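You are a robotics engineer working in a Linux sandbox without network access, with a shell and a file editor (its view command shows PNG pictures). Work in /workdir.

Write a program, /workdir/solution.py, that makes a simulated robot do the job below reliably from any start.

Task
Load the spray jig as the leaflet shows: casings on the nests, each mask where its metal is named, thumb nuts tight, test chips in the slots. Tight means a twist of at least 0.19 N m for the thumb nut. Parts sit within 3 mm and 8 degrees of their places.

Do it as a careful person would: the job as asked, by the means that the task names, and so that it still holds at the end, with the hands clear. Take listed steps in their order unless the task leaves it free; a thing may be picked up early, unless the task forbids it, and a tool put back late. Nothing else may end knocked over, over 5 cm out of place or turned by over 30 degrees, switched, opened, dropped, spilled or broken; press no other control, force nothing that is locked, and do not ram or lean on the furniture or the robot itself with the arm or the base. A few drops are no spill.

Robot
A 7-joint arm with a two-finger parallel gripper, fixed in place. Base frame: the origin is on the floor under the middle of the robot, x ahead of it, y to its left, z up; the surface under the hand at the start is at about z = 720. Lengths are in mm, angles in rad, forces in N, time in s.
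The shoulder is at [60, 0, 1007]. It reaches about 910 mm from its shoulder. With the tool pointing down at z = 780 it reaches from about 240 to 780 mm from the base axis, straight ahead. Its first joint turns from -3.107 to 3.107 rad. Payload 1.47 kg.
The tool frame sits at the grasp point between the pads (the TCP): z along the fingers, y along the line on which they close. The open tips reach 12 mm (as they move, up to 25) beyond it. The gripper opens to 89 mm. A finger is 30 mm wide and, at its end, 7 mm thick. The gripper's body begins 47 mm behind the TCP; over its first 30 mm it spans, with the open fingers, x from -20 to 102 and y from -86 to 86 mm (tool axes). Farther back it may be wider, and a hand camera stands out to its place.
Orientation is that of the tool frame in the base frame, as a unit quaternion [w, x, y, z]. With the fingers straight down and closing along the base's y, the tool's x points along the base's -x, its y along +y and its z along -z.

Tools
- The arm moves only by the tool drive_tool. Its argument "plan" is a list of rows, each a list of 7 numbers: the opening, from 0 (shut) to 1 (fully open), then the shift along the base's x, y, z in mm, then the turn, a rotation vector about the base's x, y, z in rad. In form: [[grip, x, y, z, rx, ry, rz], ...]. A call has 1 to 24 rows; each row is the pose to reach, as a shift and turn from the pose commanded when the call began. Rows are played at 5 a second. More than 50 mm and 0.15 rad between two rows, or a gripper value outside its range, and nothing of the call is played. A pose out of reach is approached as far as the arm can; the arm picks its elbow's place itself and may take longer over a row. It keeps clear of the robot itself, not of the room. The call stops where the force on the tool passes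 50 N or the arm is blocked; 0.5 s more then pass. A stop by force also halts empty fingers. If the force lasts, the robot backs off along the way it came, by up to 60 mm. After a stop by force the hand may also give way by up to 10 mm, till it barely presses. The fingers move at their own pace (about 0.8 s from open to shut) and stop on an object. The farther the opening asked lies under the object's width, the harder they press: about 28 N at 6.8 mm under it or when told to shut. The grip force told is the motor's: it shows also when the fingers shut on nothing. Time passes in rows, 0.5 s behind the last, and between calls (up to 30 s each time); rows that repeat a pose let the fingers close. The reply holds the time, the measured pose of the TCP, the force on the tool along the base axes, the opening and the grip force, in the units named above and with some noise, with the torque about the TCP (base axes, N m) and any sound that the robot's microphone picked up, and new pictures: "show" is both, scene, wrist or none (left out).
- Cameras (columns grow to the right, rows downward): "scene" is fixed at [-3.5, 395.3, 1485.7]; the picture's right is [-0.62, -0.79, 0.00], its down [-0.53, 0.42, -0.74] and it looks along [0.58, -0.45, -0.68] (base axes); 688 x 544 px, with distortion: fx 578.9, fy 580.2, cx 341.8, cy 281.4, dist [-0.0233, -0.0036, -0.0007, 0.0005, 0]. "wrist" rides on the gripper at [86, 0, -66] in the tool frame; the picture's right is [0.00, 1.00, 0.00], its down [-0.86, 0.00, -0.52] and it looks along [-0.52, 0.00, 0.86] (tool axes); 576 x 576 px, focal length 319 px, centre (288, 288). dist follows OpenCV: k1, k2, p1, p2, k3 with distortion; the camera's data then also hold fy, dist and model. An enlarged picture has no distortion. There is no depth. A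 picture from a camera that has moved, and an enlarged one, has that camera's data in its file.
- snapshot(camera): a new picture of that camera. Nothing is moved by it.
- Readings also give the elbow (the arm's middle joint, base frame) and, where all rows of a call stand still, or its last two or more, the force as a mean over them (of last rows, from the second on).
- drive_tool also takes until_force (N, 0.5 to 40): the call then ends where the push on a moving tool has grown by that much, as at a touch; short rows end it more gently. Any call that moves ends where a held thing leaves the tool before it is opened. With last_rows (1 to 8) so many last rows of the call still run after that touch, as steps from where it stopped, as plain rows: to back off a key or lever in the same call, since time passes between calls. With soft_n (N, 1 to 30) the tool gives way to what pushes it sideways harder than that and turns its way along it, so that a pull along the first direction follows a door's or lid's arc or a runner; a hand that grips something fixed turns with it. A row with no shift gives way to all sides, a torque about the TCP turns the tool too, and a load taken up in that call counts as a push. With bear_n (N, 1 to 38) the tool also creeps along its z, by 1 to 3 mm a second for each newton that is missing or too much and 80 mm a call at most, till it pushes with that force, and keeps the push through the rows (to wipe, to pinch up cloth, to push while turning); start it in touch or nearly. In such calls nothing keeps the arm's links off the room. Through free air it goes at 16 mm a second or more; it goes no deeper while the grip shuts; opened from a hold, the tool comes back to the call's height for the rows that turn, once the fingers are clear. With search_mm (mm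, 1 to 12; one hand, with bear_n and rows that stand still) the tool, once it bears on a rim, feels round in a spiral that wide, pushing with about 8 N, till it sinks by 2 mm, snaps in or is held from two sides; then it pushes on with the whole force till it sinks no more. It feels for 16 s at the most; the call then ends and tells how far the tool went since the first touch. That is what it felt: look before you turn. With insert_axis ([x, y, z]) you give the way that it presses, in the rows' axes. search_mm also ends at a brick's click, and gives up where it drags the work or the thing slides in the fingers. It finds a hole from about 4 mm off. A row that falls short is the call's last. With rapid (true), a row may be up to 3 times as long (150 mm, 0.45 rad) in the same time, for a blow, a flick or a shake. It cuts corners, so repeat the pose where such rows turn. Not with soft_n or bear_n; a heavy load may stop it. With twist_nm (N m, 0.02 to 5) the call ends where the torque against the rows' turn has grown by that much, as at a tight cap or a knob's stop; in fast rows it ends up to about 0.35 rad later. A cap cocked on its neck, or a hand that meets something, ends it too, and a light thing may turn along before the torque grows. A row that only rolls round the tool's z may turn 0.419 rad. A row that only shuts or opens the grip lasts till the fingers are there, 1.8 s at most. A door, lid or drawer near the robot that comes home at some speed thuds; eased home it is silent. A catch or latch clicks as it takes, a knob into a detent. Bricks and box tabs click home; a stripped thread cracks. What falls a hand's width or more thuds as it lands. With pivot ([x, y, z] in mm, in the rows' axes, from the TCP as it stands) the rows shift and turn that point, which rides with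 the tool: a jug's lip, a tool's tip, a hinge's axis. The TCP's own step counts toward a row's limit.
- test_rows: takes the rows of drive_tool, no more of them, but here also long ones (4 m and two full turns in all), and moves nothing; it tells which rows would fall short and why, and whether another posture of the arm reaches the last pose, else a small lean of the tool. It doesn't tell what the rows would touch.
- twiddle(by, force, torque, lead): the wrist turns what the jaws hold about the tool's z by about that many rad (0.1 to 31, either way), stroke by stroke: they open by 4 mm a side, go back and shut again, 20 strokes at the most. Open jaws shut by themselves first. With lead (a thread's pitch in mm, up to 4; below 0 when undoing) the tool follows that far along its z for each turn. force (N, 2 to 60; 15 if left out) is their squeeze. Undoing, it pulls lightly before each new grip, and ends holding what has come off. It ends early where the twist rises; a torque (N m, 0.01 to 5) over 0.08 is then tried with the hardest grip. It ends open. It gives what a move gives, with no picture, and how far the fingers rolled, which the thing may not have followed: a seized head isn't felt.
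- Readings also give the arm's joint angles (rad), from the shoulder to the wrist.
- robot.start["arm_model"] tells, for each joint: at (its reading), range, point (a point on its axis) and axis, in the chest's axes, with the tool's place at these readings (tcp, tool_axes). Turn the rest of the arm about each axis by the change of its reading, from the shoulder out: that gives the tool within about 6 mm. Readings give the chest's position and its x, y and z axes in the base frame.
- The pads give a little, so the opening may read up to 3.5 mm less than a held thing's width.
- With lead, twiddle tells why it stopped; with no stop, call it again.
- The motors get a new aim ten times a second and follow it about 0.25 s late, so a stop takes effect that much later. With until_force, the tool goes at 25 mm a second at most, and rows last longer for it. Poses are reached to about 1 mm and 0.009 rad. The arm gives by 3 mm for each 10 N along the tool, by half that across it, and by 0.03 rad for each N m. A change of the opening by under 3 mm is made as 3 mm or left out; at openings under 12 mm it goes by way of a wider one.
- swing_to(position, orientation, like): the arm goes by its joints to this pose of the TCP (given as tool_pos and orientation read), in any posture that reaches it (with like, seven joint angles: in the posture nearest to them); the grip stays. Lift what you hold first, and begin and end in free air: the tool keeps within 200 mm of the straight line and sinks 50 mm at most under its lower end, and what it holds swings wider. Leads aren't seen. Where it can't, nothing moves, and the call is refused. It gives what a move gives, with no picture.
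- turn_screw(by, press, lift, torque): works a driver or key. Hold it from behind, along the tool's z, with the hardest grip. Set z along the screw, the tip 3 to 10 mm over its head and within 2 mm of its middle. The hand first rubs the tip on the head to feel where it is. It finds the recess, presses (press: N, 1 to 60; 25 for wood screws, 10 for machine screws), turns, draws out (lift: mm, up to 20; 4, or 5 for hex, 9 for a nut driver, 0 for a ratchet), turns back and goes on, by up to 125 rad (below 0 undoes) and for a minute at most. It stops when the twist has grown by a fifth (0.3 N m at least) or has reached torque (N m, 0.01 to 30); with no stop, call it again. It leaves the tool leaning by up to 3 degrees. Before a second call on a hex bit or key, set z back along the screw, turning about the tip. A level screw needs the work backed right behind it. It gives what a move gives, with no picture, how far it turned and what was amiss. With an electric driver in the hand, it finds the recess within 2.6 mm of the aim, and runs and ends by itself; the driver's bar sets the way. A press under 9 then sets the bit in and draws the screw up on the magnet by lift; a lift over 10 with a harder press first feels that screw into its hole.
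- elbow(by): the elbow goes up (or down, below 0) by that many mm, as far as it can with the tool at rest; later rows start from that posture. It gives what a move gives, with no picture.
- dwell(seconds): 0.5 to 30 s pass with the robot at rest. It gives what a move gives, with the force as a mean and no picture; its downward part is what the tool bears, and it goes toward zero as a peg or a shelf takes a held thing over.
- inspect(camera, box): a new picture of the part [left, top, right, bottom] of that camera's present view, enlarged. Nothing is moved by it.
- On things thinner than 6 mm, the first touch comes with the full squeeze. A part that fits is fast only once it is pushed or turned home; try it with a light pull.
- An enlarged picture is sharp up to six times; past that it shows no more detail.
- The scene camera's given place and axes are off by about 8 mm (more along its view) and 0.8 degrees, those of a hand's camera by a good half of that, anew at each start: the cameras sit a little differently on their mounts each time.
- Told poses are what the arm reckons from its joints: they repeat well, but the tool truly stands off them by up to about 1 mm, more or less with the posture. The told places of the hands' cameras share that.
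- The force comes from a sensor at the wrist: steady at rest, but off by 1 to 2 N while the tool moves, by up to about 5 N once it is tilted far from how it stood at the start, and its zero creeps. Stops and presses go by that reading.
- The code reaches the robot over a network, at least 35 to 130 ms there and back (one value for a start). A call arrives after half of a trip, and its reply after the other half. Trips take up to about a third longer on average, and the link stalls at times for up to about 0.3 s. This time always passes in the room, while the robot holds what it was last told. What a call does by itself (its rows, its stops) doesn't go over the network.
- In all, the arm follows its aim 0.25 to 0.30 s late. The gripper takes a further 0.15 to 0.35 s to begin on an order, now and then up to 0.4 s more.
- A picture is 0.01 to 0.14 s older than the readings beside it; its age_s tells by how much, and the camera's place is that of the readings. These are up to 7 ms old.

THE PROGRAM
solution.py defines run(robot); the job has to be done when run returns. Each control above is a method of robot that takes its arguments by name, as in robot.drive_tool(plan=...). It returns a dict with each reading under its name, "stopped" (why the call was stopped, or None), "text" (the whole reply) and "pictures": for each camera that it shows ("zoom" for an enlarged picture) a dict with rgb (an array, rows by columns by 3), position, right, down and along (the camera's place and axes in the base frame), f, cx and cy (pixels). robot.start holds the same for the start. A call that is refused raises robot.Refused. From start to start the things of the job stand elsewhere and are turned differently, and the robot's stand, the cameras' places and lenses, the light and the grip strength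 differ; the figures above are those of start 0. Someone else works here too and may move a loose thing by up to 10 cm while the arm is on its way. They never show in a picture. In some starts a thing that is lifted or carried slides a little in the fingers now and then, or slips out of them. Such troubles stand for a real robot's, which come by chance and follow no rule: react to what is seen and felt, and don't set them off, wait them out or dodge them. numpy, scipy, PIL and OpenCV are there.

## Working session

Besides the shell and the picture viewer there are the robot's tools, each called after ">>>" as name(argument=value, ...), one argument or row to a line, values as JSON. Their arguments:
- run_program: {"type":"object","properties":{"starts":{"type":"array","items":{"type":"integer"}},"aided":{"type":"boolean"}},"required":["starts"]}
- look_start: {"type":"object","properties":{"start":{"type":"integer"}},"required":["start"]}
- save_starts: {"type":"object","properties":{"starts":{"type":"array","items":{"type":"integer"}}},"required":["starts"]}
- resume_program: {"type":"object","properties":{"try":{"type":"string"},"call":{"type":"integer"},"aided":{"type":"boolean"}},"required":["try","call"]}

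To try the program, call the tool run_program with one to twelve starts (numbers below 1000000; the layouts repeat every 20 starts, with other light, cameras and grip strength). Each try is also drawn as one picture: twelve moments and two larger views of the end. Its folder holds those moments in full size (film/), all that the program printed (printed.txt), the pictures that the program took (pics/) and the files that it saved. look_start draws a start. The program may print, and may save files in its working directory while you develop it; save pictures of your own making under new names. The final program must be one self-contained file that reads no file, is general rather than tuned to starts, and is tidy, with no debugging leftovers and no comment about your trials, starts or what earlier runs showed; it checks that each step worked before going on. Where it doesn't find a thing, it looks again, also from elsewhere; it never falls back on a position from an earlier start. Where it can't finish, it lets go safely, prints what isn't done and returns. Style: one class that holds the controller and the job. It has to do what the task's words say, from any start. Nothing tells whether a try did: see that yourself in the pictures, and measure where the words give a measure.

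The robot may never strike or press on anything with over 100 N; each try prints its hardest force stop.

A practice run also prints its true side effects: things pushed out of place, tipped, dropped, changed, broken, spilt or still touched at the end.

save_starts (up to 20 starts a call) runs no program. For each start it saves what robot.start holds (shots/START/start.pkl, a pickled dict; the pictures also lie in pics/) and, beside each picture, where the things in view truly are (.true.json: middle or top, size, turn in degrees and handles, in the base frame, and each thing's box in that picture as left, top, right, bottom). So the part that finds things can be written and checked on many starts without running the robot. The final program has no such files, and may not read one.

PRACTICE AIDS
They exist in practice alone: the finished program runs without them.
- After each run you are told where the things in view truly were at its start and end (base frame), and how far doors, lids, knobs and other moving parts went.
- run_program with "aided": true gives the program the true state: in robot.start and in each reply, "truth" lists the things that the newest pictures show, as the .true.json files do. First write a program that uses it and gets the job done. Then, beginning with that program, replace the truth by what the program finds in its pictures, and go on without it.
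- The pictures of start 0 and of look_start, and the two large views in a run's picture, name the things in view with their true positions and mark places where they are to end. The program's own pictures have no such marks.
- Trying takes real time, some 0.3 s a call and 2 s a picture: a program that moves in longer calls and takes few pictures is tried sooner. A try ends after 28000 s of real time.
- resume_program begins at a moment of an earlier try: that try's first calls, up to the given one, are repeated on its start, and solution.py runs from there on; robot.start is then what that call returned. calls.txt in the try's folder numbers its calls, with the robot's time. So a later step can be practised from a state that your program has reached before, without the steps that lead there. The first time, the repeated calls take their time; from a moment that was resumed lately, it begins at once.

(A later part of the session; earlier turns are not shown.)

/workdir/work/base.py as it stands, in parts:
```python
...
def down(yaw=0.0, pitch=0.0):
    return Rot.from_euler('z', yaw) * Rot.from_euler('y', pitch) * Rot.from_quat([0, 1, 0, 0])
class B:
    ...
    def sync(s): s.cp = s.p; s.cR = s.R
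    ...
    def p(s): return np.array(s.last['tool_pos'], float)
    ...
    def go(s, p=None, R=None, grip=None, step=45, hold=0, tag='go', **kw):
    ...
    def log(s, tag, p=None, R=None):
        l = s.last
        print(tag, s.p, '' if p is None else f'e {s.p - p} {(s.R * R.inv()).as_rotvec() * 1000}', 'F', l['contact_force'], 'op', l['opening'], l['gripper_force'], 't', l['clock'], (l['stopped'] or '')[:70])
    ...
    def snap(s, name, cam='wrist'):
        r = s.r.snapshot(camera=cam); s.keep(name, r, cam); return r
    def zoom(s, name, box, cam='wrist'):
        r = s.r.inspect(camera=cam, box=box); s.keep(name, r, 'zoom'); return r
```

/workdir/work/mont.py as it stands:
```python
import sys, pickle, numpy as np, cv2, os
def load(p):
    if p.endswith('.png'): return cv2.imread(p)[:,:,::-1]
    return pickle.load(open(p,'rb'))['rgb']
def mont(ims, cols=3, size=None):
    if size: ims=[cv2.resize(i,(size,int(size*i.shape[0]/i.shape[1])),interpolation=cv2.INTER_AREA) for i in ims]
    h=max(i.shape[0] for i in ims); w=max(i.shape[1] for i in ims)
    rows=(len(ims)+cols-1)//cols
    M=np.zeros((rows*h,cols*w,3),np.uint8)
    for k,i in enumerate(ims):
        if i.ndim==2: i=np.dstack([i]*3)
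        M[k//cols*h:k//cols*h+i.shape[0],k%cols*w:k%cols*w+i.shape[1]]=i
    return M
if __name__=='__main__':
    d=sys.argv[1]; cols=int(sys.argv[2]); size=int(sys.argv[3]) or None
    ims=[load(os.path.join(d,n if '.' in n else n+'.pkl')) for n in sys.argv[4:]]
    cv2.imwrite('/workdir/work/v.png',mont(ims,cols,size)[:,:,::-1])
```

>>> run_program(
  starts=[8],
)

```text
start 8: the program crashed; ended at 31 s after 32 calls; force stops 0; side effects: none; picture: runs/004_start8/film.png
truly, at the start (base frame, mm): white casing middle [725.0, 290.0, 735.0], turned -82.0 degrees; white casing middle [725.0, 220.0, 735.0], turned -100.0 degrees; white casing middle [655.0, 290.0, 735.0], turned -87.0 degrees; white casing middle [655.0, 220.0, 735.0], turned 82.0 degrees; white casing middle [585.0, 290.0, 735.0], turned 95.0 degrees; white casing middle [585.0, 220.0, 735.0], turned 86.0 degrees; brass spray mask middle [665.0, -402.0, 739.0], turned -88.0 degrees; steel spray mask middle [665.0, -487.0, 739.0], turned -92.0 degrees; copper spray mask middle [665.0, -317.0, 739.0], turned -89.0 degrees; test chip middle [510.0, 280.0, 751.0], turned -90.0 degrees; test chip middle [510.0, 230.0, 751.0], turned -90.0 degrees; thumb nut middle [540.0, -315.0, 736.0], turned -90.0 degrees; thumb nut middle [540.0, -377.0, 736.0], turned -90.0 degrees; thumb nut middle [540.0, -439.0, 736.0], turned -90.0 degrees; spray jig middle [625.0, -105.0, 747.0], turned -90.0 degrees; spray jig board middle [625.0, -95.0, 733.0], turned -90.0 degrees
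truly, at the end (base frame, mm): white casing middle [725.0, 290.0, 735.0], turned -82.0 degrees; white casing middle [725.0, 220.0, 735.0], turned -100.0 degrees; white casing middle [655.0, 290.0, 735.0], turned -87.0 degrees; white casing middle [655.0, 220.0, 735.0], turned 82.0 degrees; white casing middle [585.0, 290.0, 735.0], turned 95.0 degrees; white casing middle [585.0, 220.0, 735.0], turned 86.0 degrees; brass spray mask middle [665.0, -402.0, 739.0], turned -88.0 degrees; steel spray mask middle [665.0, -487.0, 739.0], turned -92.0 degrees; copper spray mask middle [665.0, -317.0, 739.0], turned -89.0 degrees; test chip middle [510.0, 280.0, 751.0], turned -90.0 degrees; test chip middle [510.0, 230.0, 751.0], turned -90.0 degrees; thumb nut middle [540.0, -315.0, 736.0], turned -90.0 degrees; thumb nut middle [540.0, -377.0, 736.0], turned -90.0 degrees; thumb nut middle [540.0, -439.0, 736.0], turned -90.0 degrees; spray jig middle [625.0, -105.0, 747.0], turned -90.0 degrees; spray jig board middle [625.0, -95.0, 733.0], turned -90.0 degrees
-0.41] F [-0.1, -0.1, 0.2] op 88.8 0.0 t 18.6 
-.3 [ 631.  -104.1  820.1] e [0.1 0.  0.1] [ 2.    4.   -0.41] F [-0.2, 0.2, 0.1] op 88.8 0.0 t 19.4 
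-.3 [ 631.  -104.   820.1] e [0.4 0.4 0.1] [ 2.    4.   -0.41] F [-0.2, 0.2, 0.1] op 88.8 0.1 t 20.2 
-.3 [ 630.1 -105.1  820. ] e [-0.2 -0.4  0. ] [ 2.    4.   -0.41] F [-0.1, 0.3, -0.1] op 88.8 0.0 t 21.0 
-.3 [ 630.1 -105.   820.1] e [0.1 0.  0.1] [ 2.    4.   -0.41] F [-0.3, 0.0, -0.3] op 88.8 0.1 t 21.8 
dn [ 629.9 -105.2  816.6] e [-0.1 -0.2 -0.4] [ 2.    4.   -0.41] F [-0.1, 0.2, -0.1] op 88.8 0.0 t 22.5 
dn [ 630.  -105.2  814.7] e [ 0.  -0.2  0.7] [ 2.    4.   -0.41] F [0.0, 0.1, 0.2] op 88.8 0.0 t 23.3 
dn [ 630.4 -105.4  811.3] e [ 0.4 -0.4  0.3] [ 2.    4.   -0.41] F [-0.4, 0.3, -0.1] op 88.8 0.1 t 24.1 
dn [ 630.4 -105.1  808.4] e [ 0.4 -0.1  0.4] [ 2.    4.   -0.41] F [-0.2, 0.2, -0.1] op 88.8 0.0 t 24.9 
dn [ 630.1 -105.1  805.4] e [ 0.1 -0.1  0.4] [ 2.    4.   -0.41] F [0.0, 0.1, -0.1] op 88.8 0.1 t 25.7 
dn [ 630.  -104.6  802.1] e [0.  0.4 0.1] [ 2.    4.   -0.41] F [-0.3, 0.2, 0.0] op 88.8 0.0 t 26.4 
go [640.  -89.6 810.5] e [0.  0.4 0.5] [ 0.    4.   -0.41] F [-0.4, 0.2, 0.1] op 88.8 0.1 t 27.4 
fix [640.1 -90.4 809.7] e [0.1 0.  0.2] [ 2.   -2.    1.19] F [0.2, 0.1, 0.0] op 88.8 0.1 t 28.1 
    [ 0.1 -0.4 -0.3] [ 2.   -6.    1.59]
fix [639.9 -90.5 809.7] e [ 0.  -0.5 -0.1] [4.01 3.99 0.77] F [0.1, 0.4, -0.2] op 88.8 0.0 t 28.9 
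    [-0.1 -0.5 -0.3] [ 2.    6.   -0.41]
fix [639.7 -89.6 810.9] e [-0.3 -0.1  0.8] [-4.   -1.99  0.37] F [-0.4, 0.0, 0.0] op 88.8 0.0 t 29.7 
    [-0.3  0.4  0.9] [-8.   -5.99 -0.41]
fix [639.8 -89.9 809.5] e [-0.5  0.   0.3] [-1.99  4.    1.98] F [-0.2, 0.3, -0.3] op 88.8 0.1 t 30.5 
    [-0.2  0.1 -0.5] [2.   6.   1.59]
Traceback (most recent call last):
  File "solution.py", line 54, in run
    r = b.snap('a'); print(r['text'])
  File "solution.py", line 36, in snap
    r = s.r.snapshot(camera=cam); s.keep(name, r, cam); return r
                                  ~~~~~~^^^^^^^^^^^^^^
  File "solution.py", line 34, in keep
    pickle.dump(dict(r['pictures'][cam], tool_pos=r['tool_pos'], orientation=r['orientation'], opening=r['opening']), open(name + '.pkl', 'wb'))
                                                  ~^^^^^^^^^^^^
KeyError: 'tool_pos'
```

```bash
cd /workdir; cat runs/004_start8/printed.txt
```

```text
[1.461, 1.07, -1.995, 2.168, 0.927, 1.6, 2.314] [134.1, 240.0, 1166.8]
go [500.6 -49.9 950.1] e [0.6 0.1 0.1] [ 5.66 -0.2   4.3 ] F [0.1, 0.2, -0.2] op 88.8 0.1 t 2.8 
[1.414, 0.7, -1.78, 2.117, 0.719, 1.288, 0.967] [138.9, 170.0, 1238.1]
go [550.4 -49.2 899.8] e [ 0.4  0.8 -0.2] [0.   6.   3.59] F [-0.2, 0.2, 0.0] op 88.8 0.1 t 5.8 
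[1.025, 0.403, -1.227, 2.035, 0.449, 1.018, -0.428] [170.0, 86.9, 1270.1]
clock: 6.9
tool_pos: [550.1, -49.7, 900.1]
orientation: [0.0, 1.0, -0.001, -0.002]
contact_force: [-0.2, -0.1, 0.3]
ft_torque: [0.0, -0.03, -0.01]
opening: 88.8
gripper_force: 0.1
joint angles: [0.775, 0.246, -0.925, 2.051, 0.239, 0.958, -0.274]
elbow: [162.1, 41.0, 1283.9]
out of reach, approached as far as the arm can: row 1
chest position: [-0.1, -0.0, 1007.1]
chest axes: [[1.0, 0.0, 0.0], [0.0, 1.0, 0.0], [0.0, 0.0, 1.0]]
elb [550.1 -49.7 900.1] e [0.1 0.3 0.1] [ 0.    4.   -0.41] F [-0.2, -0.1, 0.3] op 88.8 0.1 t 6.9 
go [550.1 -49.7 900. ] e [0.1 0.3 0. ] [ 0.    4.   -0.41] F [-0.2, 0.0, 0.1] op 88.8 0.0 t 7.7 
go [ 629.9 -104.8  819.9] e [-0.1  0.2 -0.1] [2.01 8.   1.59] F [0.6, 0.2, -0.2] op 88.8 0.0 t 8.9 
[0.415, 0.674, -0.721, 1.721, 0.527, 0.96, -0.513] [269.0, 53.8, 1211.1]
still [ 629.9 -105.   819.9] e [-0.1  0.  -0.1] [ 2.    4.   -0.41] F [-0.2, -0.1, 0.0] op 88.8 0.1 t 10.1 
still [ 629.9 -105.1  820. ] e [-0.1 -0.1  0. ] [ 2.    4.   -0.41] F [-0.2, 0.2, -0.2] op 88.8 0.1 t 11.2 
still [ 629.9 -105.   820. ] e [-0.1  0.   0. ] [ 2.    4.   -0.41] F [-0.2, 0.3, -0.2] op 88.8 0.1 t 12.4 
+.3 [ 629.9 -105.   820. ] e [-0.4 -0.3  0. ] [ 2.    4.   -0.41] F [0.0, 0.1, -0.1] op 88.8 0.2 t 13.2 
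+.3 [ 630.9 -104.   820.1] e [0.3 0.4 0.1] [ 2.    4.   -0.41] F [0.0, -0.1, -0.1] op 88.8 0.1 t 14.0 
+.3 [ 630.9 -104.   820.1] e [0.  0.1 0.1] [ 2.    4.   -0.41] F [-0.1, -0.1, -0.1] op 88.8 0.0 t 14.7 
+.3 [ 630.9 -104.   820.1] e [-0.3 -0.2  0.1] [ 2.    4.   -0.41] F [-0.1, 0.0, -0.1] op 88.8 0.0 t 15.5 
+.3 [ 630.9 -102.9  819.9] e [-0.6  0.6 -0.1] [ 2.    4.   -0.41] F [-0.1, -0.1, -0.2] op 88.8 0.1 t 16.3 
+.3 [ 632.1 -103.2  820. ] e [0.3 0.  0. ] [ 2.    4.   -0.41] F [0.2, 0.2, 0.1] op 88.8 0.1 t 17.1 
-.3 [ 632.1 -103.2  820. ] e [0.6 0.3 0. ] [ 2.    4.   -0.41] F [0.3, 0.1, -0.3] op 88.8 0.0 t 17.9 
-.3 [ 630.9 -104.2  820.1] e [-0.3 -0.4  0.1] [ 2.    4.   -0.41] F [-0.1, -0.1, 0.2] op 88.8 0.0 t 18.6 
-.3 [ 631.  -104.1  820.1] e [0.1 0.  0.1] [ 2.    4.   -0.41] F [-0.2, 0.2, 0.1] op 88.8 0.0 t 19.4 
-.3 [ 631.  -104.   820.1] e [0.4 0.4 0.1] [ 2.    4.   -0.41] F [-0.2, 0.2, 0.1] op 88.8 0.1 t 20.2 
-.3 [ 630.1 -105.1  820. ] e [-0.2 -0.4  0. ] [ 2.    4.   -0.41] F [-0.1, 0.3, -0.1] op 88.8 0.0 t 21.0 
-.3 [ 630.1 -105.   820.1] e [0.1 0.  0.1] [ 2.    4.   -0.41] F [-0.3, 0.0, -0.3] op 88.8 0.1 t 21.8 
dn [ 629.9 -105.2  816.6] e [-0.1 -0.2 -0.4] [ 2.    4.   -0.41] F [-0.1, 0.2, -0.1] op 88.8 0.0 t 22.5 
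dn [ 630.  -105.2  814.7] e [ 0.  -0.2  0.7] [ 2.    4.   -0.41] F [0.0, 0.1, 0.2] op 88.8 0.0 t 23.3 
dn [ 630.4 -105.4  811.3] e [ 0.4 -0.4  0.3] [ 2.    4.   -0.41] F [-0.4, 0.3, -0.1] op 88.8 0.1 t 24.1 
dn [ 630.4 -105.1  808.4] e [ 0.4 -0.1  0.4] [ 2.    4.   -0.41] F [-0.2, 0.2, -0.1] op 88.8 0.0 t 24.9 
dn [ 630.1 -105.1  805.4] e [ 0.1 -0.1  0.4] [ 2.    4.   -0.41] F [0.0, 0.1, -0.1] op 88.8 0.1 t 25.7 
dn [ 630.  -104.6  802.1] e [0.  0.4 0.1] [ 2.    4.   -0.41] F [-0.3, 0.2, 0.0] op 88.8 0.0 t 26.4 
go [640.  -89.6 810.5] e [0.  0.4 0.5] [ 0.    4.   -0.41] F [-0.4, 0.2, 0.1] op 88.8 0.1 t 27.4 
fix [640.1 -90.4 809.7] e [0.1 0.  0.2] [ 2.   -2.    1.19] F [0.2, 0.1, 0.0] op 88.8 0.1 t 28.1 
    [ 0.1 -0.4 -0.3] [ 2.   -6.    1.59]
fix [639.9 -90.5 809.7] e [ 0.  -0.5 -0.1] [4.01 3.99 0.77] F [0.1, 0.4, -0.2] op 88.8 0.0 t 28.9 
    [-0.1 -0.5 -0.3] [ 2.    6.   -0.41]
fix [639.7 -89.6 810.9] e [-0.3 -0.1  0.8] [-4.   -1.99  0.37] F [-0.4, 0.0, 0.0] op 88.8 0.0 t 29.7 
    [-0.3  0.4  0.9] [-8.   -5.99 -0.41]
fix [639.8 -89.9 809.5] e [-0.5  0.   0.3] [-1.99  4.    1.98] F [-0.2, 0.3, -0.3] op 88.8 0.1 t 30.5 
    [-0.2  0.1 -0.5] [2.   6.   1.59]
Traceback (most recent call last):
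  File "solution.py", line 54, in run
    r = b.snap('a'); print(r['text'])
  File "solution.py", line 36, in snap
    r = s.r.snapshot(camera=cam); s.keep(name, r, cam); return r
                                  ~~~~~~^^^^^^^^^^^^^^
  File "solution.py", line 34, in keep
    pickle.dump(dict(r['pictures'][cam], tool_pos=r['tool_pos'], orientation=r['orientation'], opening=r['opening']), open(name + '.pkl', 'wb'))
                                                  ~^^^^^^^^^^^^
KeyError: 'tool_pos'
```

```bash
cd /workdir; sed -i "s/tool_pos=r\['tool_pos'\], orientation=r\['orientation'\], opening=r\['opening'\]/tool_pos=s.last['tool_pos'], orientation=s.last['orientation'], opening=s.last['opening'], truth=r.get('truth')/" work/base.py
cat > work/exp1.py <<'EOF'
def tip(w): return 12 + np.sqrt(55**2 - (w/2 - 9)**2) - 42.04
def things(r): 
    t = r['truth']; return t['things'] if isinstance(t, dict) else t
def near(r, name, p):
    c = [t for t in things(r) if name in t['name']]
    return min(c, key=lambda t: np.linalg.norm(np.array(t['centre'][:2]) - p[:2])) if c else None
def lean_for(p, yaw):
    for lean in np.arange(0, 0.6, 0.02):
        W = np.array(p) - down(yaw, lean).apply([0, 0, 247])
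        if np.linalg.norm(W - [60, 0, 1007]) < 700: return lean
    return 0.6
OFF = np.array([0.3, -0.5, 0])
def show(t): return t and (t['centre'], t['yaw'], t['tilt'])
def run(robot):
    b = B(robot); b.quiet = True
    b.go([500, -100, 950], down(1.5)); b.go([560, 0, 880], down(np.pi))
    jobs = [((585,220),(-1,-20),0),((655,290),(1,-20),10),((585,290),(-1,-105),-10),((725,220),(1,-105),0),((655,220),(-1,-190),10),((725,290),(1,-190),10)]
    for k, (xy, (sg, sy), off) in enumerate(jobs):
        lean = lean_for([*xy, 755], np.pi)
        b.go([xy[0] - 20, xy[1], 820], down(np.pi, lean), grip=0.55)
        t = near(b.snap(f'cpre{k}'), 'casing', np.array(xy)); a = np.radians(t['yaw'] + 90)
        u = np.array([np.cos(a), np.sin(a), 0]); g = np.array(t['centre']) * [1, 1, 0] - 8.5 * u + OFF
        yaw = (a if sg < 0 else a + np.pi) + np.radians(off)
        R = down(yaw, lean); tcp = g + [0, 0, 730 + 15 * np.sin(lean)] - R.apply([0, 0, 24.5])
        b.go(tcp + [0, 0, 30], R); b.snap(f'cnear{k}'); b.go(tcp, step=10); b.go(grip=0.25, hold=2)
        b.log('grip'); b.go(tcp + [0, 0, 45]); t2 = near(b.snap(f'cheld{k}'), 'casing', b.p); b.zoom(f'cheldz{k}', [208, 310, 368, 470])
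        print(k, 'lean', lean, show(t), show(t2))
        da = (0 if sg > 0 else np.pi) - np.radians(t2['yaw'] + 90); da = (da + np.pi) % (2 * np.pi) - np.pi
        Z = Rot.from_euler('z', da)
        goal = np.array([630 + 28 * sg, sy, 742]) + OFF + Z.apply(tcp - (np.array([*t2['centre'][:2], 728]) + OFF))
        b.go(goal + [0, 0, 31], Z * R); t3 = near(b.snap(f'chov{k}'), 'casing', b.p)
        b.go(goal + [0, 0, 14], step=10); b.log('above', b.cp, b.cR)
        b.go(goal - [0, 0, 3], step=2, until_force=4); b.log('down', goal, b.cR)
        b.go(grip=0.5, hold=2); b.go(b.cp + [0, 0, 45]); print('   ', show(t3), show(near(b.snap(f'cdone{k}'), 'casing', goal)))
    for k, (name, xy, sy) in enumerate((('copper', (665, -317), -190), ('brass', (665, -402), -20), ('steel', (665, -487), -105))):
        lean = lean_for([*xy, 755], np.pi)
        b.go([xy[0] - 40, xy[1], 840], down(np.pi, lean), grip=0.8)
        t = near(b.snap(f'mpre{k}'), name, np.array(xy)); yaw = np.radians(t['yaw'] + 270)
        R = down(yaw, lean); tcp = np.array([*t['centre'][:2], 733 + 10 * np.sin(lean)]) + OFF - R.apply([0, 0, 22])
        b.go(tcp + [0, 0, 35], R); b.snap(f'mnear{k}'); b.go(tcp, step=10); b.go(grip=0.4, hold=2); b.log('grip')
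        b.go(tcp + [0, 0, 50], hold=2); b.log('lift'); t2 = near(b.snap(f'mheld{k}'), name, b.p)
        print(k, 'lean', lean, show(t), show(t2))
        Z = Rot.from_euler('z', -np.radians(t2['yaw'] + 90))
        goal = np.array([630, sy, 738]) + OFF + Z.apply(tcp - (np.array([*t2['centre'][:2], 728]) + OFF))
        b.go(goal + [0, 0, 40], Z * R); t3 = near(b.snap(f'mhov{k}'), name, b.p)
        b.go(goal + [0, 0, 25], step=10); b.log('above', b.cp, b.cR)
        b.go(goal - [0, 0, 3], step=2, until_force=5); b.log('down', goal, b.cR)
        b.go(grip=0.75, hold=2); b.go(b.cp + [0, 0, 50]); print('   ', show(t3), show(near(b.snap(f'mdone{k}'), name, goal)))
    b.go([560, -250, 850], down(np.pi))
EOF
cat work/base.py work/exp1.py > solution.py
```

```text
(no output)
```

>>> run_program(
  starts=[0],
  aided=true,
)

```text
start 0: the program ran to its end; ended at 169 s after 144 calls; force stops 0; side effects: none; picture: runs/005_start0/film.png
truly, at the start (base frame, mm): white casing middle [725.0, 290.0, 735.0], turned -82.0 degrees; white casing middle [725.0, 220.0, 735.0], turned -100.0 degrees; white casing middle [655.0, 290.0, 735.0], turned -87.0 degrees; white casing middle [655.0, 220.0, 735.0], turned 82.0 degrees; white casing middle [585.0, 290.0, 735.0], turned 95.0 degrees; white casing middle [585.0, 220.0, 735.0], turned 86.0 degrees; brass spray mask middle [665.0, -402.0, 739.0], turned -88.0 degrees; steel spray mask middle [665.0, -487.0, 739.0], turned -92.0 degrees; copper spray mask middle [665.0, -317.0, 739.0], turned -89.0 degrees; test chip middle [510.0, 280.0, 751.0], turned -90.0 degrees; test chip middle [510.0, 230.0, 751.0], turned -90.0 degrees; thumb nut middle [540.0, -315.0, 736.0], turned -90.0 degrees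; thumb nut middle [540.0, -377.0, 736.0], turned -90.0 degrees; thumb nut middle [540.0, -439.0, 736.0], turned -90.0 degrees
truly, at the end (base frame, mm): white casing middle [658.0, -190.0, 750.0], turned -89.0 degrees; white casing middle [658.0, -105.0, 750.0], turned -90.0 degrees; white casing middle [602.0, -190.0, 750.0], turned 91.0 degrees; white casing middle [603.0, -105.0, 750.0], turned 90.0 degrees; brass spray mask middle [630.0, -20.0, 749.0], turned -90.0 degrees; steel spray mask middle [629.0, -105.0, 749.0], turned -90.0 degrees; copper spray mask middle [630.0, -190.0, 749.0], turned -90.0 degrees; test chip middle [510.0, 280.0, 751.0], turned -90.0 degrees; test chip middle [510.0, 230.0, 751.0], turned -90.0 degrees; thumb nut middle [540.0, -315.0, 736.0], turned -90.0 degrees; thumb nut middle [540.0, -377.0, 736.0], turned -90.0 degrees; thumb nut middle [540.0, -439.0, 736.0], turned -90.0 degrees; spray jig middle [625.0, -105.0, 747.0], turned -90.0 degrees; spray jig board middle [625.0, -95.0, 733.0], turned -90.0 degrees; leaflet middle [906.0, -69.0, 853.0], turned -89.0 degrees
46.8 -191.5  776.7] e [-0.12 -0.29  6.58] [0. 0. 0.] F [-2.0, -0.3, 0.9] op 31.3 27.3 t 111.0 stopped in row 7: the force on the tool changed by as much as was aske
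    ([660.0, -189.0, 781.0], -89.0, 1) ([658.0, -190.0, 750.0], -89.0, 0)
grip [ 665.4 -316.7  755.1]  F [-1.3, -0.3, 0.9] op 54.0 27.9 t 119.0 
lift [ 665.9 -316.9  804.3]  F [-0.1, -0.3, -1.2] op 54.0 28.3 t 120.4 
0 lean 0.0 ([665.0, -317.0, 739.0], -89.0, 0) ([665.0, -316.0, 788.0], -89.0, 0)
above [ 631.7 -190.8  789.8] e [ 1.42  0.7  -0.2 ] [-2. -2. -0.] F [-0.3, -0.4, -1.2] op 54.0 28.4 t 124.3 
go [ 631.2 -191.   765.3] e [0.92 0.5  3.3 ] [-2. -0. -0.] F [-0.2, -0.5, 0.1] op 54.0 28.5 t 127.9 stopped in row 14: the force on the tool changed by as much as was ask
down [ 631.2 -191.   765.3] e [0.92 0.5  0.3 ] [0. 0. 0.] F [-0.2, -0.5, 0.1] op 54.0 28.5 t 127.9 stopped in row 14: the force on the tool changed by as much as was ask
    ([630.0, -191.0, 788.0], -90.0, 0) ([630.0, -190.0, 749.0], -90.0, 0)
grip [ 661.8 -402.3  756.3]  F [-0.3, -0.3, -0.1] op 54.0 27.7 t 137.9 
lift [ 662.  -402.5  805.8]  F [-0.4, -0.2, -1.4] op 54.0 27.9 t 139.3 
1 lean 0.14 ([665.0, -402.0, 739.0], -88.0, 0) ([665.0, -402.0, 789.0], -88.0, 0)
above [627.1 -19.8 790.9] e [-0.13  0.7  -0.28] [ 2.42 -4.18 -5.85] F [-0.6, -0.1, -1.3] op 54.0 27.6 t 142.9 
go [627.8 -20.5 766.4] e [0.57 0.   3.22] [ 2.28 -4.18 -3.85] F [-0.7, -0.1, -0.2] op 54.0 27.9 t 146.6 stopped in row 14: the force on the tool changed by as much as was ask
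down [627.8 -20.5 766.4] e [0.57 0.   0.22] [0. 0. 0.] F [-0.7, -0.1, -0.2] op 54.0 27.9 t 146.6 stopped in row 14: the force on the tool changed by as much as was ask
    ([629.0, -18.0, 789.0], -90.0, 0) ([630.0, -20.0, 749.0], -90.0, 0)
grip [ 655.3 -487.2  757.4]  F [-0.9, 0.3, -0.3] op 54.0 28.0 t 156.6 
lift [ 655.1 -486.9  807.3]  F [-0.6, 0.2, -1.4] op 54.0 27.9 t 158.0 
2 lean 0.44 ([665.0, -487.0, 739.0], -92.0, 0) ([665.0, -487.0, 789.0], -92.0, 0)
above [ 620.  -105.1  792. ] e [-0.93  0.4  -0.16] [ 1.95 -1.46  0.44] F [-0.6, 0.3, -1.1] op 54.0 28.0 t 161.7 
go [ 620.6 -106.   767.6] e [-0.33 -0.5   3.44] [ 0.   -1.46  0.  ] F [-0.6, 0.1, 0.1] op 54.0 27.4 t 165.3 stopped in row 14: the force on the tool changed by as much as was ask
down [ 620.6 -106.   767.6] e [-0.33 -0.5   0.44] [0. 0. 0.] F [-0.6, 0.1, 0.1] op 54.0 27.4 t 165.3 stopped in row 14: the force on the tool changed by as much as was ask
    ([629.0, -105.0, 789.0], -90.0, 0) ([629.0, -105.0, 749.0], -90.0, 0)
```

```bash
cd /workdir; cat runs/005_start0/printed.txt | grep -v '^go' | cut -c1-150 | head -45; tail -1 runs/005_start0/calls.txt
```

```text
grip [594.2 218.9 754.8]  F [0.0, 0.0, 0.0] op 31.7 24.8 t 11.6 
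0 lean 0.0 ([585.0, 220.0, 735.0], 86.0, 0) ([584.0, 220.0, 780.0], 87.0, 1)
above [611.5 -20.  782.2] e [-0.3  0.6 -0.3] [-2.    0.02 -2.55] F [-0.2, -0.1, 0.1] op 31.7 24.9 t 16.9 
down [612.2 -20.5 769.4] e [0.4 0.1 0.9] [0. 0. 0.] F [-0.2, -0.2, 0.6] op 31.7 24.7 t 19.4 stopped in row 9: the force on the tool changed by as much
    ([602.0, -20.0, 781.0], 90.0, 1) ([603.0, -20.0, 750.0], 90.0, 0)
grip [645.9 288.5 754.1]  F [0.0, 0.0, 0.1] op 31.3 23.8 t 30.5 
1 lean 0.0 ([655.0, 290.0, 735.0], -87.0, 0) ([657.0, 290.0, 782.0], -88.0, 1)
above [648.1 -19.5 782.8] e [0.3  1.08 0.3 ] [-0.19  1.99  4.37] F [0.0, -0.2, 0.0] op 31.3 23.6 t 35.2 
down [648.1 -20.3 768.6] e [0.3  0.28 0.1 ] [0. 0. 0.] F [0.0, -1.2, 0.7] op 31.3 23.8 t 37.8 stopped in row 9: the force on the tool changed by as mu
    ([658.0, -19.0, 782.0], -90.0, 1) ([658.0, -20.0, 750.0], -90.0, 0)
grip [592.8 290.1 753.9]  F [-0.2, -0.3, 0.0] op 31.7 22.5 t 47.3 
2 lean 0.0 ([585.0, 290.0, 735.0], 95.0, 0) ([584.0, 288.0, 782.0], 96.0, 3)
above [ 611.3 -104.5  782.3] e [-0.7  -0.74 -0.2 ] [ 6.17  1.42 -4.37] F [0.0, -0.2, 0.3] op 31.7 22.4 t 51.6 
down [ 610.8 -105.2  768.3] e [-1.2  -1.44 -0.2 ] [0. 0. 0.] F [-2.0, -1.8, 0.8] op 31.7 21.5 t 54.0 stopped in row 9: the force on the tool changed b
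    ([603.0, -103.0, 782.0], 90.0, 3) ([603.0, -105.0, 750.0], 90.0, 0)
grip [717.3 222.2 754.6]  F [-0.1, -0.2, 0.0] op 31.7 22.9 t 63.1 
3 lean 0.02 ([725.0, 220.0, 735.0], -100.0, 0) ([726.0, 221.0, 780.0], -97.0, 1)
above [ 648.9 -105.   783.7] e [0.45 1.14 0.9 ] [ 0.45 -2.01  2.38] F [-0.3, -0.1, -0.2] op 31.7 22.7 t 69.7 
down [ 648.5 -105.4  774.6] e [0.05 0.74 5.8 ] [0. 0. 0.] F [-1.0, -0.3, 0.5] op 31.7 22.8 t 71.7 stopped in row 7: the force on the tool changed by a
    ([659.0, -104.0, 783.0], -90.0, 1) ([658.0, -105.0, 750.0], -90.0, 0)
grip [663.7 218.6 753.8]  F [-0.3, -0.3, -0.1] op 31.7 24.6 t 81.2 
4 lean 0.0 ([655.0, 220.0, 735.0], 82.0, 0) ([654.0, 220.0, 782.0], 81.0, 2)
above [ 612.9 -190.1  782.6] e [1.11 0.1  0.1 ] [-1.99 -0.19  0.38] F [-0.3, -0.2, -0.1] op 31.7 24.6 t 87.5 
down [ 611.6 -190.5  768.2] e [-0.19 -0.3  -0.3 ] [0. 0. 0.] F [-0.5, -1.2, -0.1] op 31.3 24.3 t 90.1 stopped in row 9: the force on the tool changed 
    ([604.0, -188.0, 782.0], 91.0, 2) ([602.0, -190.0, 750.0], 91.0, 0)
grip [714.2 287.5 756. ]  F [-0.3, -0.1, -0.1] op 31.3 27.6 t 102.0 
5 lean 0.12 ([725.0, 290.0, 735.0], -82.0, 0) ([725.0, 290.0, 779.0], -83.0, 1)
above [ 647.  -190.4  784.1] e [ 0.08  0.81 -0.02] [2.19 1.64 2.72] F [-0.2, -0.1, -0.2] op 31.3 27.2 t 109.1 
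down [ 646.8 -191.5  776.7] e [-0.12 -0.29  6.58] [0. 0. 0.] F [-2.0, -0.3, 0.9] op 31.3 27.3 t 111.0 stopped in row 7: the force on the tool changed 
    ([660.0, -189.0, 781.0], -89.0, 1) ([658.0, -190.0, 750.0], -89.0, 0)
grip [ 665.4 -316.7  755.1]  F [-1.3, -0.3, 0.9] op 54.0 27.9 t 119.0 
lift [ 665.9 -316.9  804.3]  F [-0.1, -0.3, -1.2] op 54.0 28.3 t 120.4 
0 lean 0.0 ([665.0, -317.0, 739.0], -89.0, 0) ([665.0, -316.0, 788.0], -89.0, 0)
above [ 631.7 -190.8  789.8] e [ 1.42  0.7  -0.2 ] [-2. -2. -0.] F [-0.3, -0.4, -1.2] op 54.0 28.4 t 124.3 
down [ 631.2 -191.   765.3] e [0.92 0.5  0.3 ] [0. 0. 0.] F [-0.2, -0.5, 0.1] op 54.0 28.5 t 127.9 stopped in row 14: the force on the tool changed by
    ([630.0, -191.0, 788.0], -90.0, 0) ([630.0, -190.0, 749.0], -90.0, 0)
grip [ 661.8 -402.3  756.3]  F [-0.3, -0.3, -0.1] op 54.0 27.7 t 137.9 
lift [ 662.  -402.5  805.8]  F [-0.4, -0.2, -1.4] op 54.0 27.9 t 139.3 
1 lean 0.14 ([665.0, -402.0, 739.0], -88.0, 0) ([665.0, -402.0, 789.0], -88.0, 0)
above [627.1 -19.8 790.9] e [-0.13  0.7  -0.28] [ 2.42 -4.18 -5.85] F [-0.6, -0.1, -1.3] op 54.0 27.6 t 142.9 
down [627.8 -20.5 766.4] e [0.57 0.   0.22] [0. 0. 0.] F [-0.7, -0.1, -0.2] op 54.0 27.9 t 146.6 stopped in row 14: the force on the tool changed by a
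    ([629.0, -18.0, 789.0], -90.0, 0) ([630.0, -20.0, 749.0], -90.0, 0)
grip [ 655.3 -487.2  757.4]  F [-0.9, 0.3, -0.3] op 54.0 28.0 t 156.6 
lift [ 655.1 -486.9  807.3]  F [-0.6, 0.2, -1.4] op 54.0 27.9 t 158.0 
2 lean 0.44 ([665.0, -487.0, 739.0], -92.0, 0) ([665.0, -487.0, 789.0], -92.0, 0)
144 169.3 s drive_tool
```

```bash
cd /workdir; python3 - <<'EOF'
s=open('work/exp1.py').read()
open('work/exph.py','w').write(s[:s.index('def run')])
EOF
cat > work/exp2.py <<'EOF'
def tell(b, r):
    b.last = r; b.sync()
    print('   >>', [l for l in r['text'].split('\n') if not l.startswith(('chest', 'elbow', 'orientation', 'gripper'))])
def run(robot):
    b = B(robot); b.quiet = True
    for k, (xy, sy, tq) in enumerate((((540, -315), -190, 0.25), ((540, -377), -105, 0.3), ((540, -439), -20, 0.4))):
        b.go([xy[0], xy[1], 820], down(np.pi), grip=0.5)
        t = near(b.snap(f'npre{k}'), 'nut', np.array(xy))
        b.go([*t['centre'][:2], 790]); t = near(b.snap(f'nnear{k}'), 'nut', np.array(xy))
        tcp = np.array([*t['centre'][:2], 731.5 + 24.8]) + OFF
        b.go(tcp + [0, 0, 25]); b.go(tcp, step=10); b.go(grip=0.15, hold=2); b.log('grip')
        b.go(tcp + [0, 0, 60]); t2 = near(b.snap(f'nheld{k}'), 'nut', b.p); b.zoom(f'nheldz{k}', [208, 310, 368, 470])
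        goal = np.array([630, sy, 767 + 28.3]) + OFF
        b.go(goal + [0, 0, 20]); t3 = near(b.snap(f'nhov{k}'), 'nut', b.p)
        b.go(goal + [0, 0, 3], step=10); b.log('above', goal, b.cR)
        b.go(goal - [0, 0, 8], step=1.5, until_force=4); b.log('down', goal, b.cR)
        print(show(t), show(t2), show(t3), show(near(b.snap(f'non{k}'), 'nut', b.p)))
        for j in range(4):
            r = robot.twiddle(by=25, torque=tq, lead=1.0); tell(b, r)
            print(show(near(b.snap(f'ntw{k}_{j}'), 'nut', b.p)))
            if r['stopped']: break
        b.go(grip=0.5, hold=1); b.go(b.cp + [0, 0, 40]); print(b.last['joint angles']); b.go(R=down(np.pi)); print(b.last['joint angles']); b.snap(f'ndone{k}')
    for k, (xy, sy) in enumerate((((510, 230), 32), ((510, 280), -242))):
        b.go([xy[0], xy[1], 850], down(np.pi / 2), grip=0.3)
        t = near(b.snap(f'ppre{k}'), 'chip', np.array(xy))
        tcp = np.array([*t['centre'][:2], 758 + 24.4]) + OFF
        b.go(tcp + [0, 0, 25]); b.snap(f'pnear{k}'); b.go(tcp, step=10); b.go(grip=0.0, hold=2); b.log('grip')
        b.go(tcp + [0, 0, 70], step=15); t2 = near(b.snap(f'pheld{k}'), 'chip', b.p); b.zoom(f'pheldz{k}', [218, 280, 358, 420])
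        goal = np.array([630, sy, 754 + 51.4]) + OFF
        b.go([630, sy, 850], down(np.pi)); b.go(goal + [0, 0, 12]); t3 = near(b.snap(f'phov{k}'), 'chip', b.p);  b.zoom(f'phovz{k}', [218, 250, 358, 390])
        b.go(goal + [0, 0, 3], step=10); b.log('above', goal, b.cR)
        b.go(goal - [0, 0, 20], step=1.5, until_force=4); b.log('down', goal, b.cR)
        print(show(t), show(t2), show(t3), show(near(b.snap(f'pon{k}'), 'chip', b.p)))
        b.go(grip=0.2, hold=1); b.go(b.cp + [0, 0, 50]); b.snap(f'pdone{k}')
    b.go([600, -105, 880], down(np.pi, 0.3), grip=1.0); b.snap('end')
EOF
cat work/base.py work/exph.py work/exp2.py > solution.py
```

```text
(no output)
```

>>> resume_program(
  try="runs/005_start0",
  call=144,
  aided=true,
)

```text
start 0: the program ran to its end; ended at 751 s after 115 calls; force stops 0; side effects: none; picture: runs/006_start0/film.png
truly, at the start (base frame, mm): white casing middle [725.0, 290.0, 735.0], turned -82.0 degrees; white casing middle [725.0, 220.0, 735.0], turned -100.0 degrees; white casing middle [655.0, 290.0, 735.0], turned -87.0 degrees; white casing middle [655.0, 220.0, 735.0], turned 82.0 degrees; white casing middle [585.0, 290.0, 735.0], turned 95.0 degrees; white casing middle [585.0, 220.0, 735.0], turned 86.0 degrees; brass spray mask middle [665.0, -402.0, 739.0], turned -88.0 degrees; steel spray mask middle [665.0, -487.0, 739.0], turned -92.0 degrees; copper spray mask middle [665.0, -317.0, 739.0], turned -89.0 degrees; test chip middle [510.0, 280.0, 751.0], turned -90.0 degrees; test chip middle [510.0, 230.0, 751.0], turned -90.0 degrees; thumb nut middle [540.0, -315.0, 736.0], turned -90.0 degrees; thumb nut middle [540.0, -377.0, 736.0], turned -90.0 degrees; thumb nut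 middle [540.0, -439.0, 736.0], turned -90.0 degrees
truly, at the end (base frame, mm): white casing middle [657.0, -190.0, 750.0], turned -90.0 degrees; white casing middle [657.0, -105.0, 750.0], turned -90.0 degrees; white casing middle [658.0, -20.0, 750.0], turned -90.0 degrees; white casing middle [602.0, -190.0, 750.0], turned 90.0 degrees; white casing middle [602.0, -105.0, 750.0], turned 90.0 degrees; white casing middle [602.0, -20.0, 750.0], turned 89.0 degrees; brass spray mask middle [630.0, -20.0, 749.0], turned -91.0 degrees; steel spray mask middle [629.0, -105.0, 749.0], turned -90.0 degrees; copper spray mask middle [630.0, -191.0, 749.0], turned -90.0 degrees; test chip middle [629.0, -242.0, 760.0], turned 0.0 degrees; test chip middle [630.0, 31.0, 760.0], turned 0.0 degrees; thumb nut middle [629.0, -190.0, 768.0], turned 32.0 degrees; thumb nut middle [629.0, -105.0, 768.0], turned -137.0 degrees; thumb nut middle [630.0, -20.0, 768.0], turned -132.0 degrees; spray jig middle [624.0, -105.0, 747.0], turned -90.0 degrees; spray jig board middle [625.0, -95.0, 733.0], turned -90.0 degrees
96.0], -90.0, 1) ([630.0, -20.0, 795.0], -90.0, 1) ([630.0, -20.0, 774.0], -90.0, 0)
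   >> ['clock: 612.2', 'tool_pos: [629.7, -20.9, 790.7]', 'contact_force: [-0.6, -0.2, -0.5]', 'mean force: [-0.64, -0.28, -0.6]', 'ft_torque: [0.06, -0.11, 0.0]', 'opening: 38.9', 'joint angles: [0.501, 0.661, -0.623, 1.792, 0.511, 0.852, 2.965]', 'fingers rolled: 19.024', 'strokes: 7']
([630.0, -20.0, 771.0], -101.0, 0)
   >> ['clock: 674.2', 'tool_pos: [630.1, -20.7, 787.1]', 'contact_force: [-0.6, -0.2, -0.9]', 'mean force: [-0.82, -0.36, -0.82]', 'ft_torque: [0.06, -0.11, 0.0]', 'opening: 38.9', 'joint angles: [0.51, 0.668, -0.628, 1.798, 0.52, 0.836, 2.974]', 'fingers rolled: 15.708', 'strokes: 6']
([630.0, -20.0, 768.0], 78.0, 0)
   >> ['clock: 701.1', 'tool_pos: [629.7, -20.8, 786.4]', 'contact_force: [-0.7, -0.2, -0.8]', 'mean force: [-0.74, -0.27, -0.77]', 'ft_torque: [0.07, -0.13, 0.01]', 'opening: 38.5', 'joint angles: [0.461, 0.644, -0.565, 1.81, 0.461, 0.808, 2.637]', 'fingers rolled: 2.443', 'strokes: 3', 'stopped: it turns too hard, or the strokes slip, at about 0.26 N m']
([630.0, -20.0, 768.0], -132.0, 0)
[0.489, 0.572, -0.604, 1.799, 0.412, 0.883, 2.669]
[0.019, 0.499, -0.063, 1.787, 0.037, 0.86, -0.063]
grip [509.9 229.6 782.2]  F [-0.4, -0.3, -0.7] op 2.9 25.1 t 715.3 
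above [630.6  31.5 808.8] e [0.3 0.  3.4] [ 0. -0. -2.] F [-0.8, -0.5, -0.7] op 2.9 24.4 t 721.9 
go [630.8  31.9 791.2] e [0.5 0.4 5.8] [ 0. -0. -2.] F [-0.7, -0.4, -0.2] op 2.9 24.7 t 725.3 stopped in row 14: the force on the tool changed by as much as was ask
down [630.8  31.9 791.2] e [  0.5   0.4 -14.2] [0. 0. 0.] F [-0.7, -0.4, -0.2] op 2.9 24.7 t 725.3 stopped in row 14: the force on the tool changed by as much as was ask
([510.0, 230.0, 751.0], -90.0, 0) ([510.0, 231.0, 822.0], -90.0, 0) ([629.0, 32.0, 786.0], 0.0, 0) ([630.0, 32.0, 760.0], 0.0, 0)
grip [509.9 279.2 782.3]  F [0.2, -0.4, -0.7] op 2.9 24.4 t 734.8 
above [ 629.7 -242.2  808.6] e [-0.6  0.3  3.2] [0. 2. 6.] F [-0.8, -0.3, -0.7] op 2.9 25.3 t 743.7 
go [ 630.2 -242.8  791.2] e [-0.1 -0.3  5.8] [0. 2. 6.] F [-0.7, -0.2, -0.3] op 2.9 25.6 t 747.2 stopped in row 15: the force on the tool changed by as much as was ask
down [ 630.2 -242.8  791.2] e [ -0.1  -0.3 -14.2] [0. 0. 0.] F [-0.7, -0.2, -0.3] op 2.9 25.6 t 747.2 stopped in row 15: the force on the tool changed by as much as was ask
([510.0, 280.0, 751.0], -90.0, 0) ([509.0, 280.0, 821.0], -90.0, 0) ([630.0, -242.0, 787.0], 0.0, 0) ([629.0, -242.0, 760.0], 0.0, 0)
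```

```bash
cd /workdir; cat runs/006*/printed.txt | grep -v '^go' | cut -c1-700 | head -24
```

```text
grip [ 539.9 -316.2  756.1]  F [-0.5, -0.5, -0.1] op 25.9 28.1 t 174.9 
above [ 629.7 -191.2  798.6] e [-0.6 -0.7  3.3] [ 0.  4. -4.] F [-0.4, -0.4, 0.0] op 25.9 28.2 t 178.6 
down [ 629.9 -190.6  793.2] e [-0.4 -0.1 -2.1] [0. 0. 0.] F [-0.5, -0.2, -0.8] op 25.9 27.9 t 180.0 stopped in row 4: the force on the tool changed by as much as was aske
([540.0, -315.0, 736.0], -90.0, 0) ([539.0, -316.0, 796.0], -90.0, 2) ([630.0, -190.0, 796.0], -90.0, 2) ([630.0, -190.0, 776.0], -91.0, 0)
   >> ['clock: 244.9', 'tool_pos: [630.1, -190.8, 792.8]', 'contact_force: [-0.4, -0.4, 0.1]', 'mean force: [-0.34, -0.55, -0.01]', 'ft_torque: [0.09, -0.07, 0.0]', 'opening: 38.9', 'joint angles: [0.199, 0.764, -0.653, 1.634, 0.552, 0.932, 2.852]', 'fingers rolled: 19.199', 'strokes: 7']
([630.0, -190.0, 771.0], -108.0, 0)
   >> ['clock: 306.4', 'tool_pos: [629.4, -191.0, 791.0]', 'contact_force: [-0.3, -0.5, -0.3]', 'mean force: [-0.4, -0.38, -0.36]', 'ft_torque: [0.09, -0.05, 0.01]', 'opening: 38.9', 'joint angles: [0.206, 0.766, -0.663, 1.642, 0.583, 0.927, 2.84]', 'fingers rolled: 15.708', 'strokes: 6']
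([629.0, -190.0, 769.0], 72.0, 0)
   >> ['clock: 353.7', 'tool_pos: [629.4, -191.1, 790.9]', 'contact_force: [-0.4, -0.4, -0.4]', 'mean force: [-0.38, -0.51, -0.36]', 'ft_torque: [0.08, -0.08, 0.01]', 'opening: 39.2', 'joint angles: [-0.222, 0.648, -0.126, 1.663, 0.124, 0.834, 0.202]', 'fingers rolled: 6.981', 'strokes: 5', 'stopped: the twist at the wrist rose to the torque asked for']
([629.0, -190.0, 768.0], 32.0, 0)
[-0.216, 0.581, -0.134, 1.648, 0.113, 0.916, 0.209]
[-0.3, 0.579, -0.03, 1.644, 0.026, 0.913, -0.337]
grip [ 540.2 -377.4  756.3]  F [-0.5, -0.5, -0.5] op 25.9 27.6 t 363.6 
above [ 630.1 -105.2  797.8] e [-0.2  0.3  2.5] [ 2. -2. -2.] F [-0.5, -0.5, -0.4] op 25.9 28.2 t 367.9 
down [ 629.9 -105.9  793.2] e [-0.4 -0.4 -2.1] [0. 0. 0.] F [-0.6, -0.6, -0.1] op 25.9 27.9 t 369.5 stopped in row 5: the force on the tool changed by as much as was aske
([540.0, -377.0, 736.0], -90.0, 0) ([540.0, -377.0, 797.0], -90.0, 2) ([629.0, -105.0, 795.0], -90.0, 2) ([630.0, -105.0, 774.0], -90.0, 0)
   >> ['clock: 433.8', 'tool_pos: [629.9, -105.7, 790.0]', 'contact_force: [-0.4, -0.7, -0.6]', 'mean force: [-0.4, -0.46, -0.67]', 'ft_torque: [0.14, -0.07, 0.0]', 'opening: 38.9', 'joint angles: [0.393, 0.71, -0.677, 1.751, 0.555, 0.873, 2.971]', 'fingers rolled: 19.199', 'strokes: 7']
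([630.0, -105.0, 771.0], -110.0, 0)
   >> ['clock: 494.8', 'tool_pos: [629.1, -105.0, 787.2]', 'contact_force: [-0.4, -0.7, -0.5]', 'mean force: [-0.47, -0.75, -0.71]', 'ft_torque: [0.13, -0.06, -0.01]', 'opening: 38.9', 'joint angles: [0.398, 0.73, -0.689, 1.731, 0.559, 0.901, 2.985]', 'fingers rolled: 15.708', 'strokes: 6']
([630.0, -105.0, 768.0], 69.0, 0)
   >> ['clock: 530.6', 'tool_pos: [630.4, -105.8, 786.4]', 'contact_force: [-0.4, -0.4, -0.7]', 'mean force: [-0.5, -0.63, -0.61]', 'ft_torque: [0.08, -0.07, 0.0]', 'opening: 38.9', 'joint angles: [-0.089, 0.595, -0.105, 1.763, 0.07, 0.789, 0.195]', 'fingers rolled: 4.136', 'strokes: 4', 'stopped: the twist at the wrist rose to the torque asked for']
([630.0, -105.0, 768.0], -138.0, 0)
[-0.086, 0.527, -0.112, 1.747, 0.061, 0.871, 0.201]
[-0.155, 0.524, -0.031, 1.744, 0.021, 0.874, -0.192]
```

```bash
cd /workdir; grep -n twiddle runs/006*/calls.txt; python3 work/mont.py runs/006_start0 4 400 nnear0 nheldz0 nhov1 ndone1 pnear0 pheldz0 phov0 phovz0 end ../005_start0/mnear2 ../005_start0/mhov2 ../005_start0/chov3
cat > work/exp3.py <<'EOF'
def run(robot):
    b = B(robot); b.quiet = True; b.grip = 0.45
    print(b.last['joint angles'], b.last['tool_pos'])
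    b.go(R=Rot.from_euler('z', 1.0) * b.cR)
    b.go(grip=0.0, hold=3)
    for i in range(22):
        b.go(R=Rot.from_euler('z', -0.04) * b.cR, hold=2)
        r = b.snap('a'); t = near(r, 'nut', b.p); j = near(r, 'jig', b.p)
        print(i, b.last['ft_torque'], b.last['contact_force'], b.last['opening'], b.last['gripper_force'], round(np.degrees((b.R * down(0).inv()).as_euler('zyx')[0]), 1), show(t), show(j))
    b.go(grip=0.45, hold=2); b.go(b.cp + [0, 0, 50])
EOF
cat work/base.py work/exph.py work/exp3.py > solution.py
```

```text
160:160 244.9 s twiddle
162:162 306.4 s twiddle
164:164 353.7 s twiddle
185:185 433.8 s twiddle
187:187 494.8 s twiddle
189:189 530.6 s twiddle
210:210 612.2 s twiddle
212:212 674.2 s twiddle
214:214 701.1 s twiddleTraceback (most recent call last):
  File "/workdir/work/mont.py", line 16, in <module>
    ims=[load(os.path.join(d,n if '.' in n else n+'.pkl')) for n in sys.argv[4:]]
         ~~~~^^^^^^^^^^^^^^^^^^^^^^^^^^^^^^^^^^^^^^^^^^^^^
  File "/workdir/work/mont.py", line 4, in load
    return pickle.load(open(p,'rb'))['rgb']
                       ~~~~^^^^^^^^
FileNotFoundError: [Errno 2] No such file or directory: 'runs/006_start0/../005_start0/mnear2'
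```

View /workdir/work/v.png

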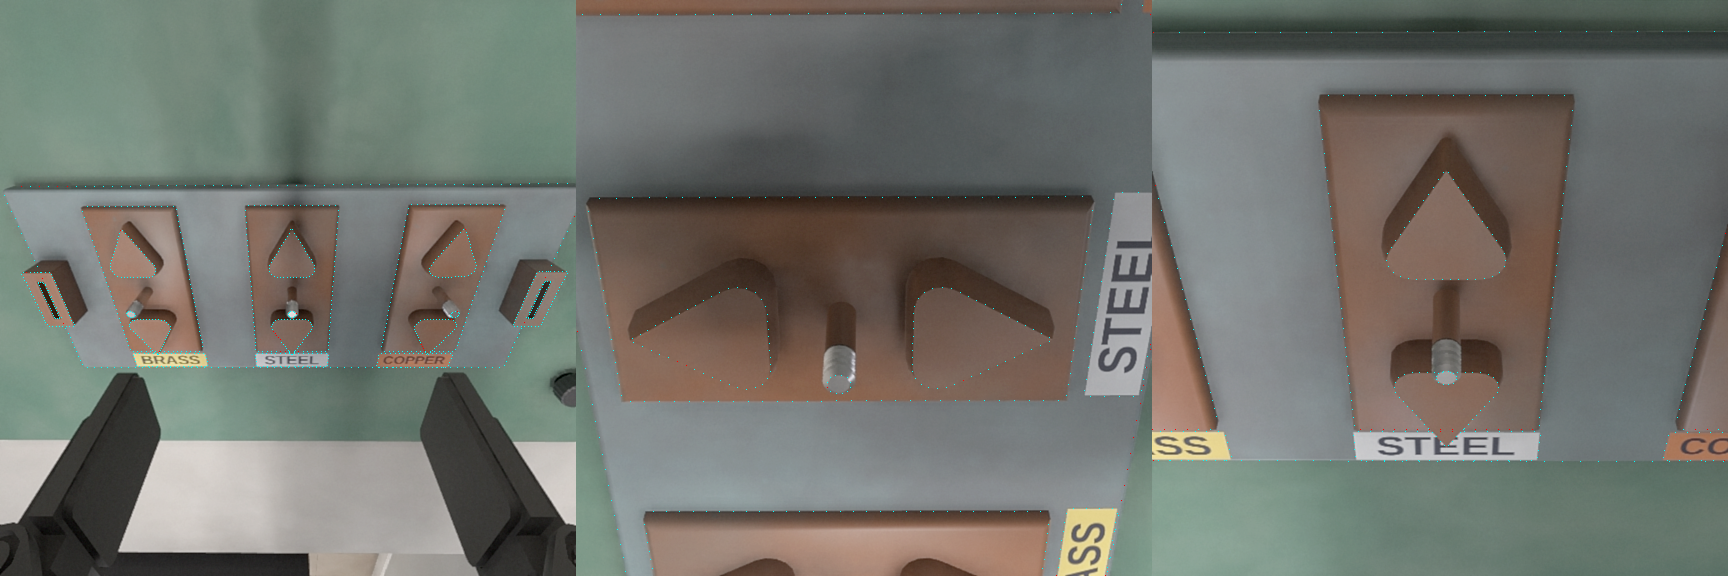

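```bash
cd /workdir; python3 work/mont.py runs/006_start0 4 400 nnear0 nheldz0 nhov1 ndone1 pnear0 pheldz0 phov0 phovz0 end ../005_start0/mnear2.pkl ../005_start0/mhov2.pkl ../005_start0/chov3.pkl
```

```text
(no output)
```

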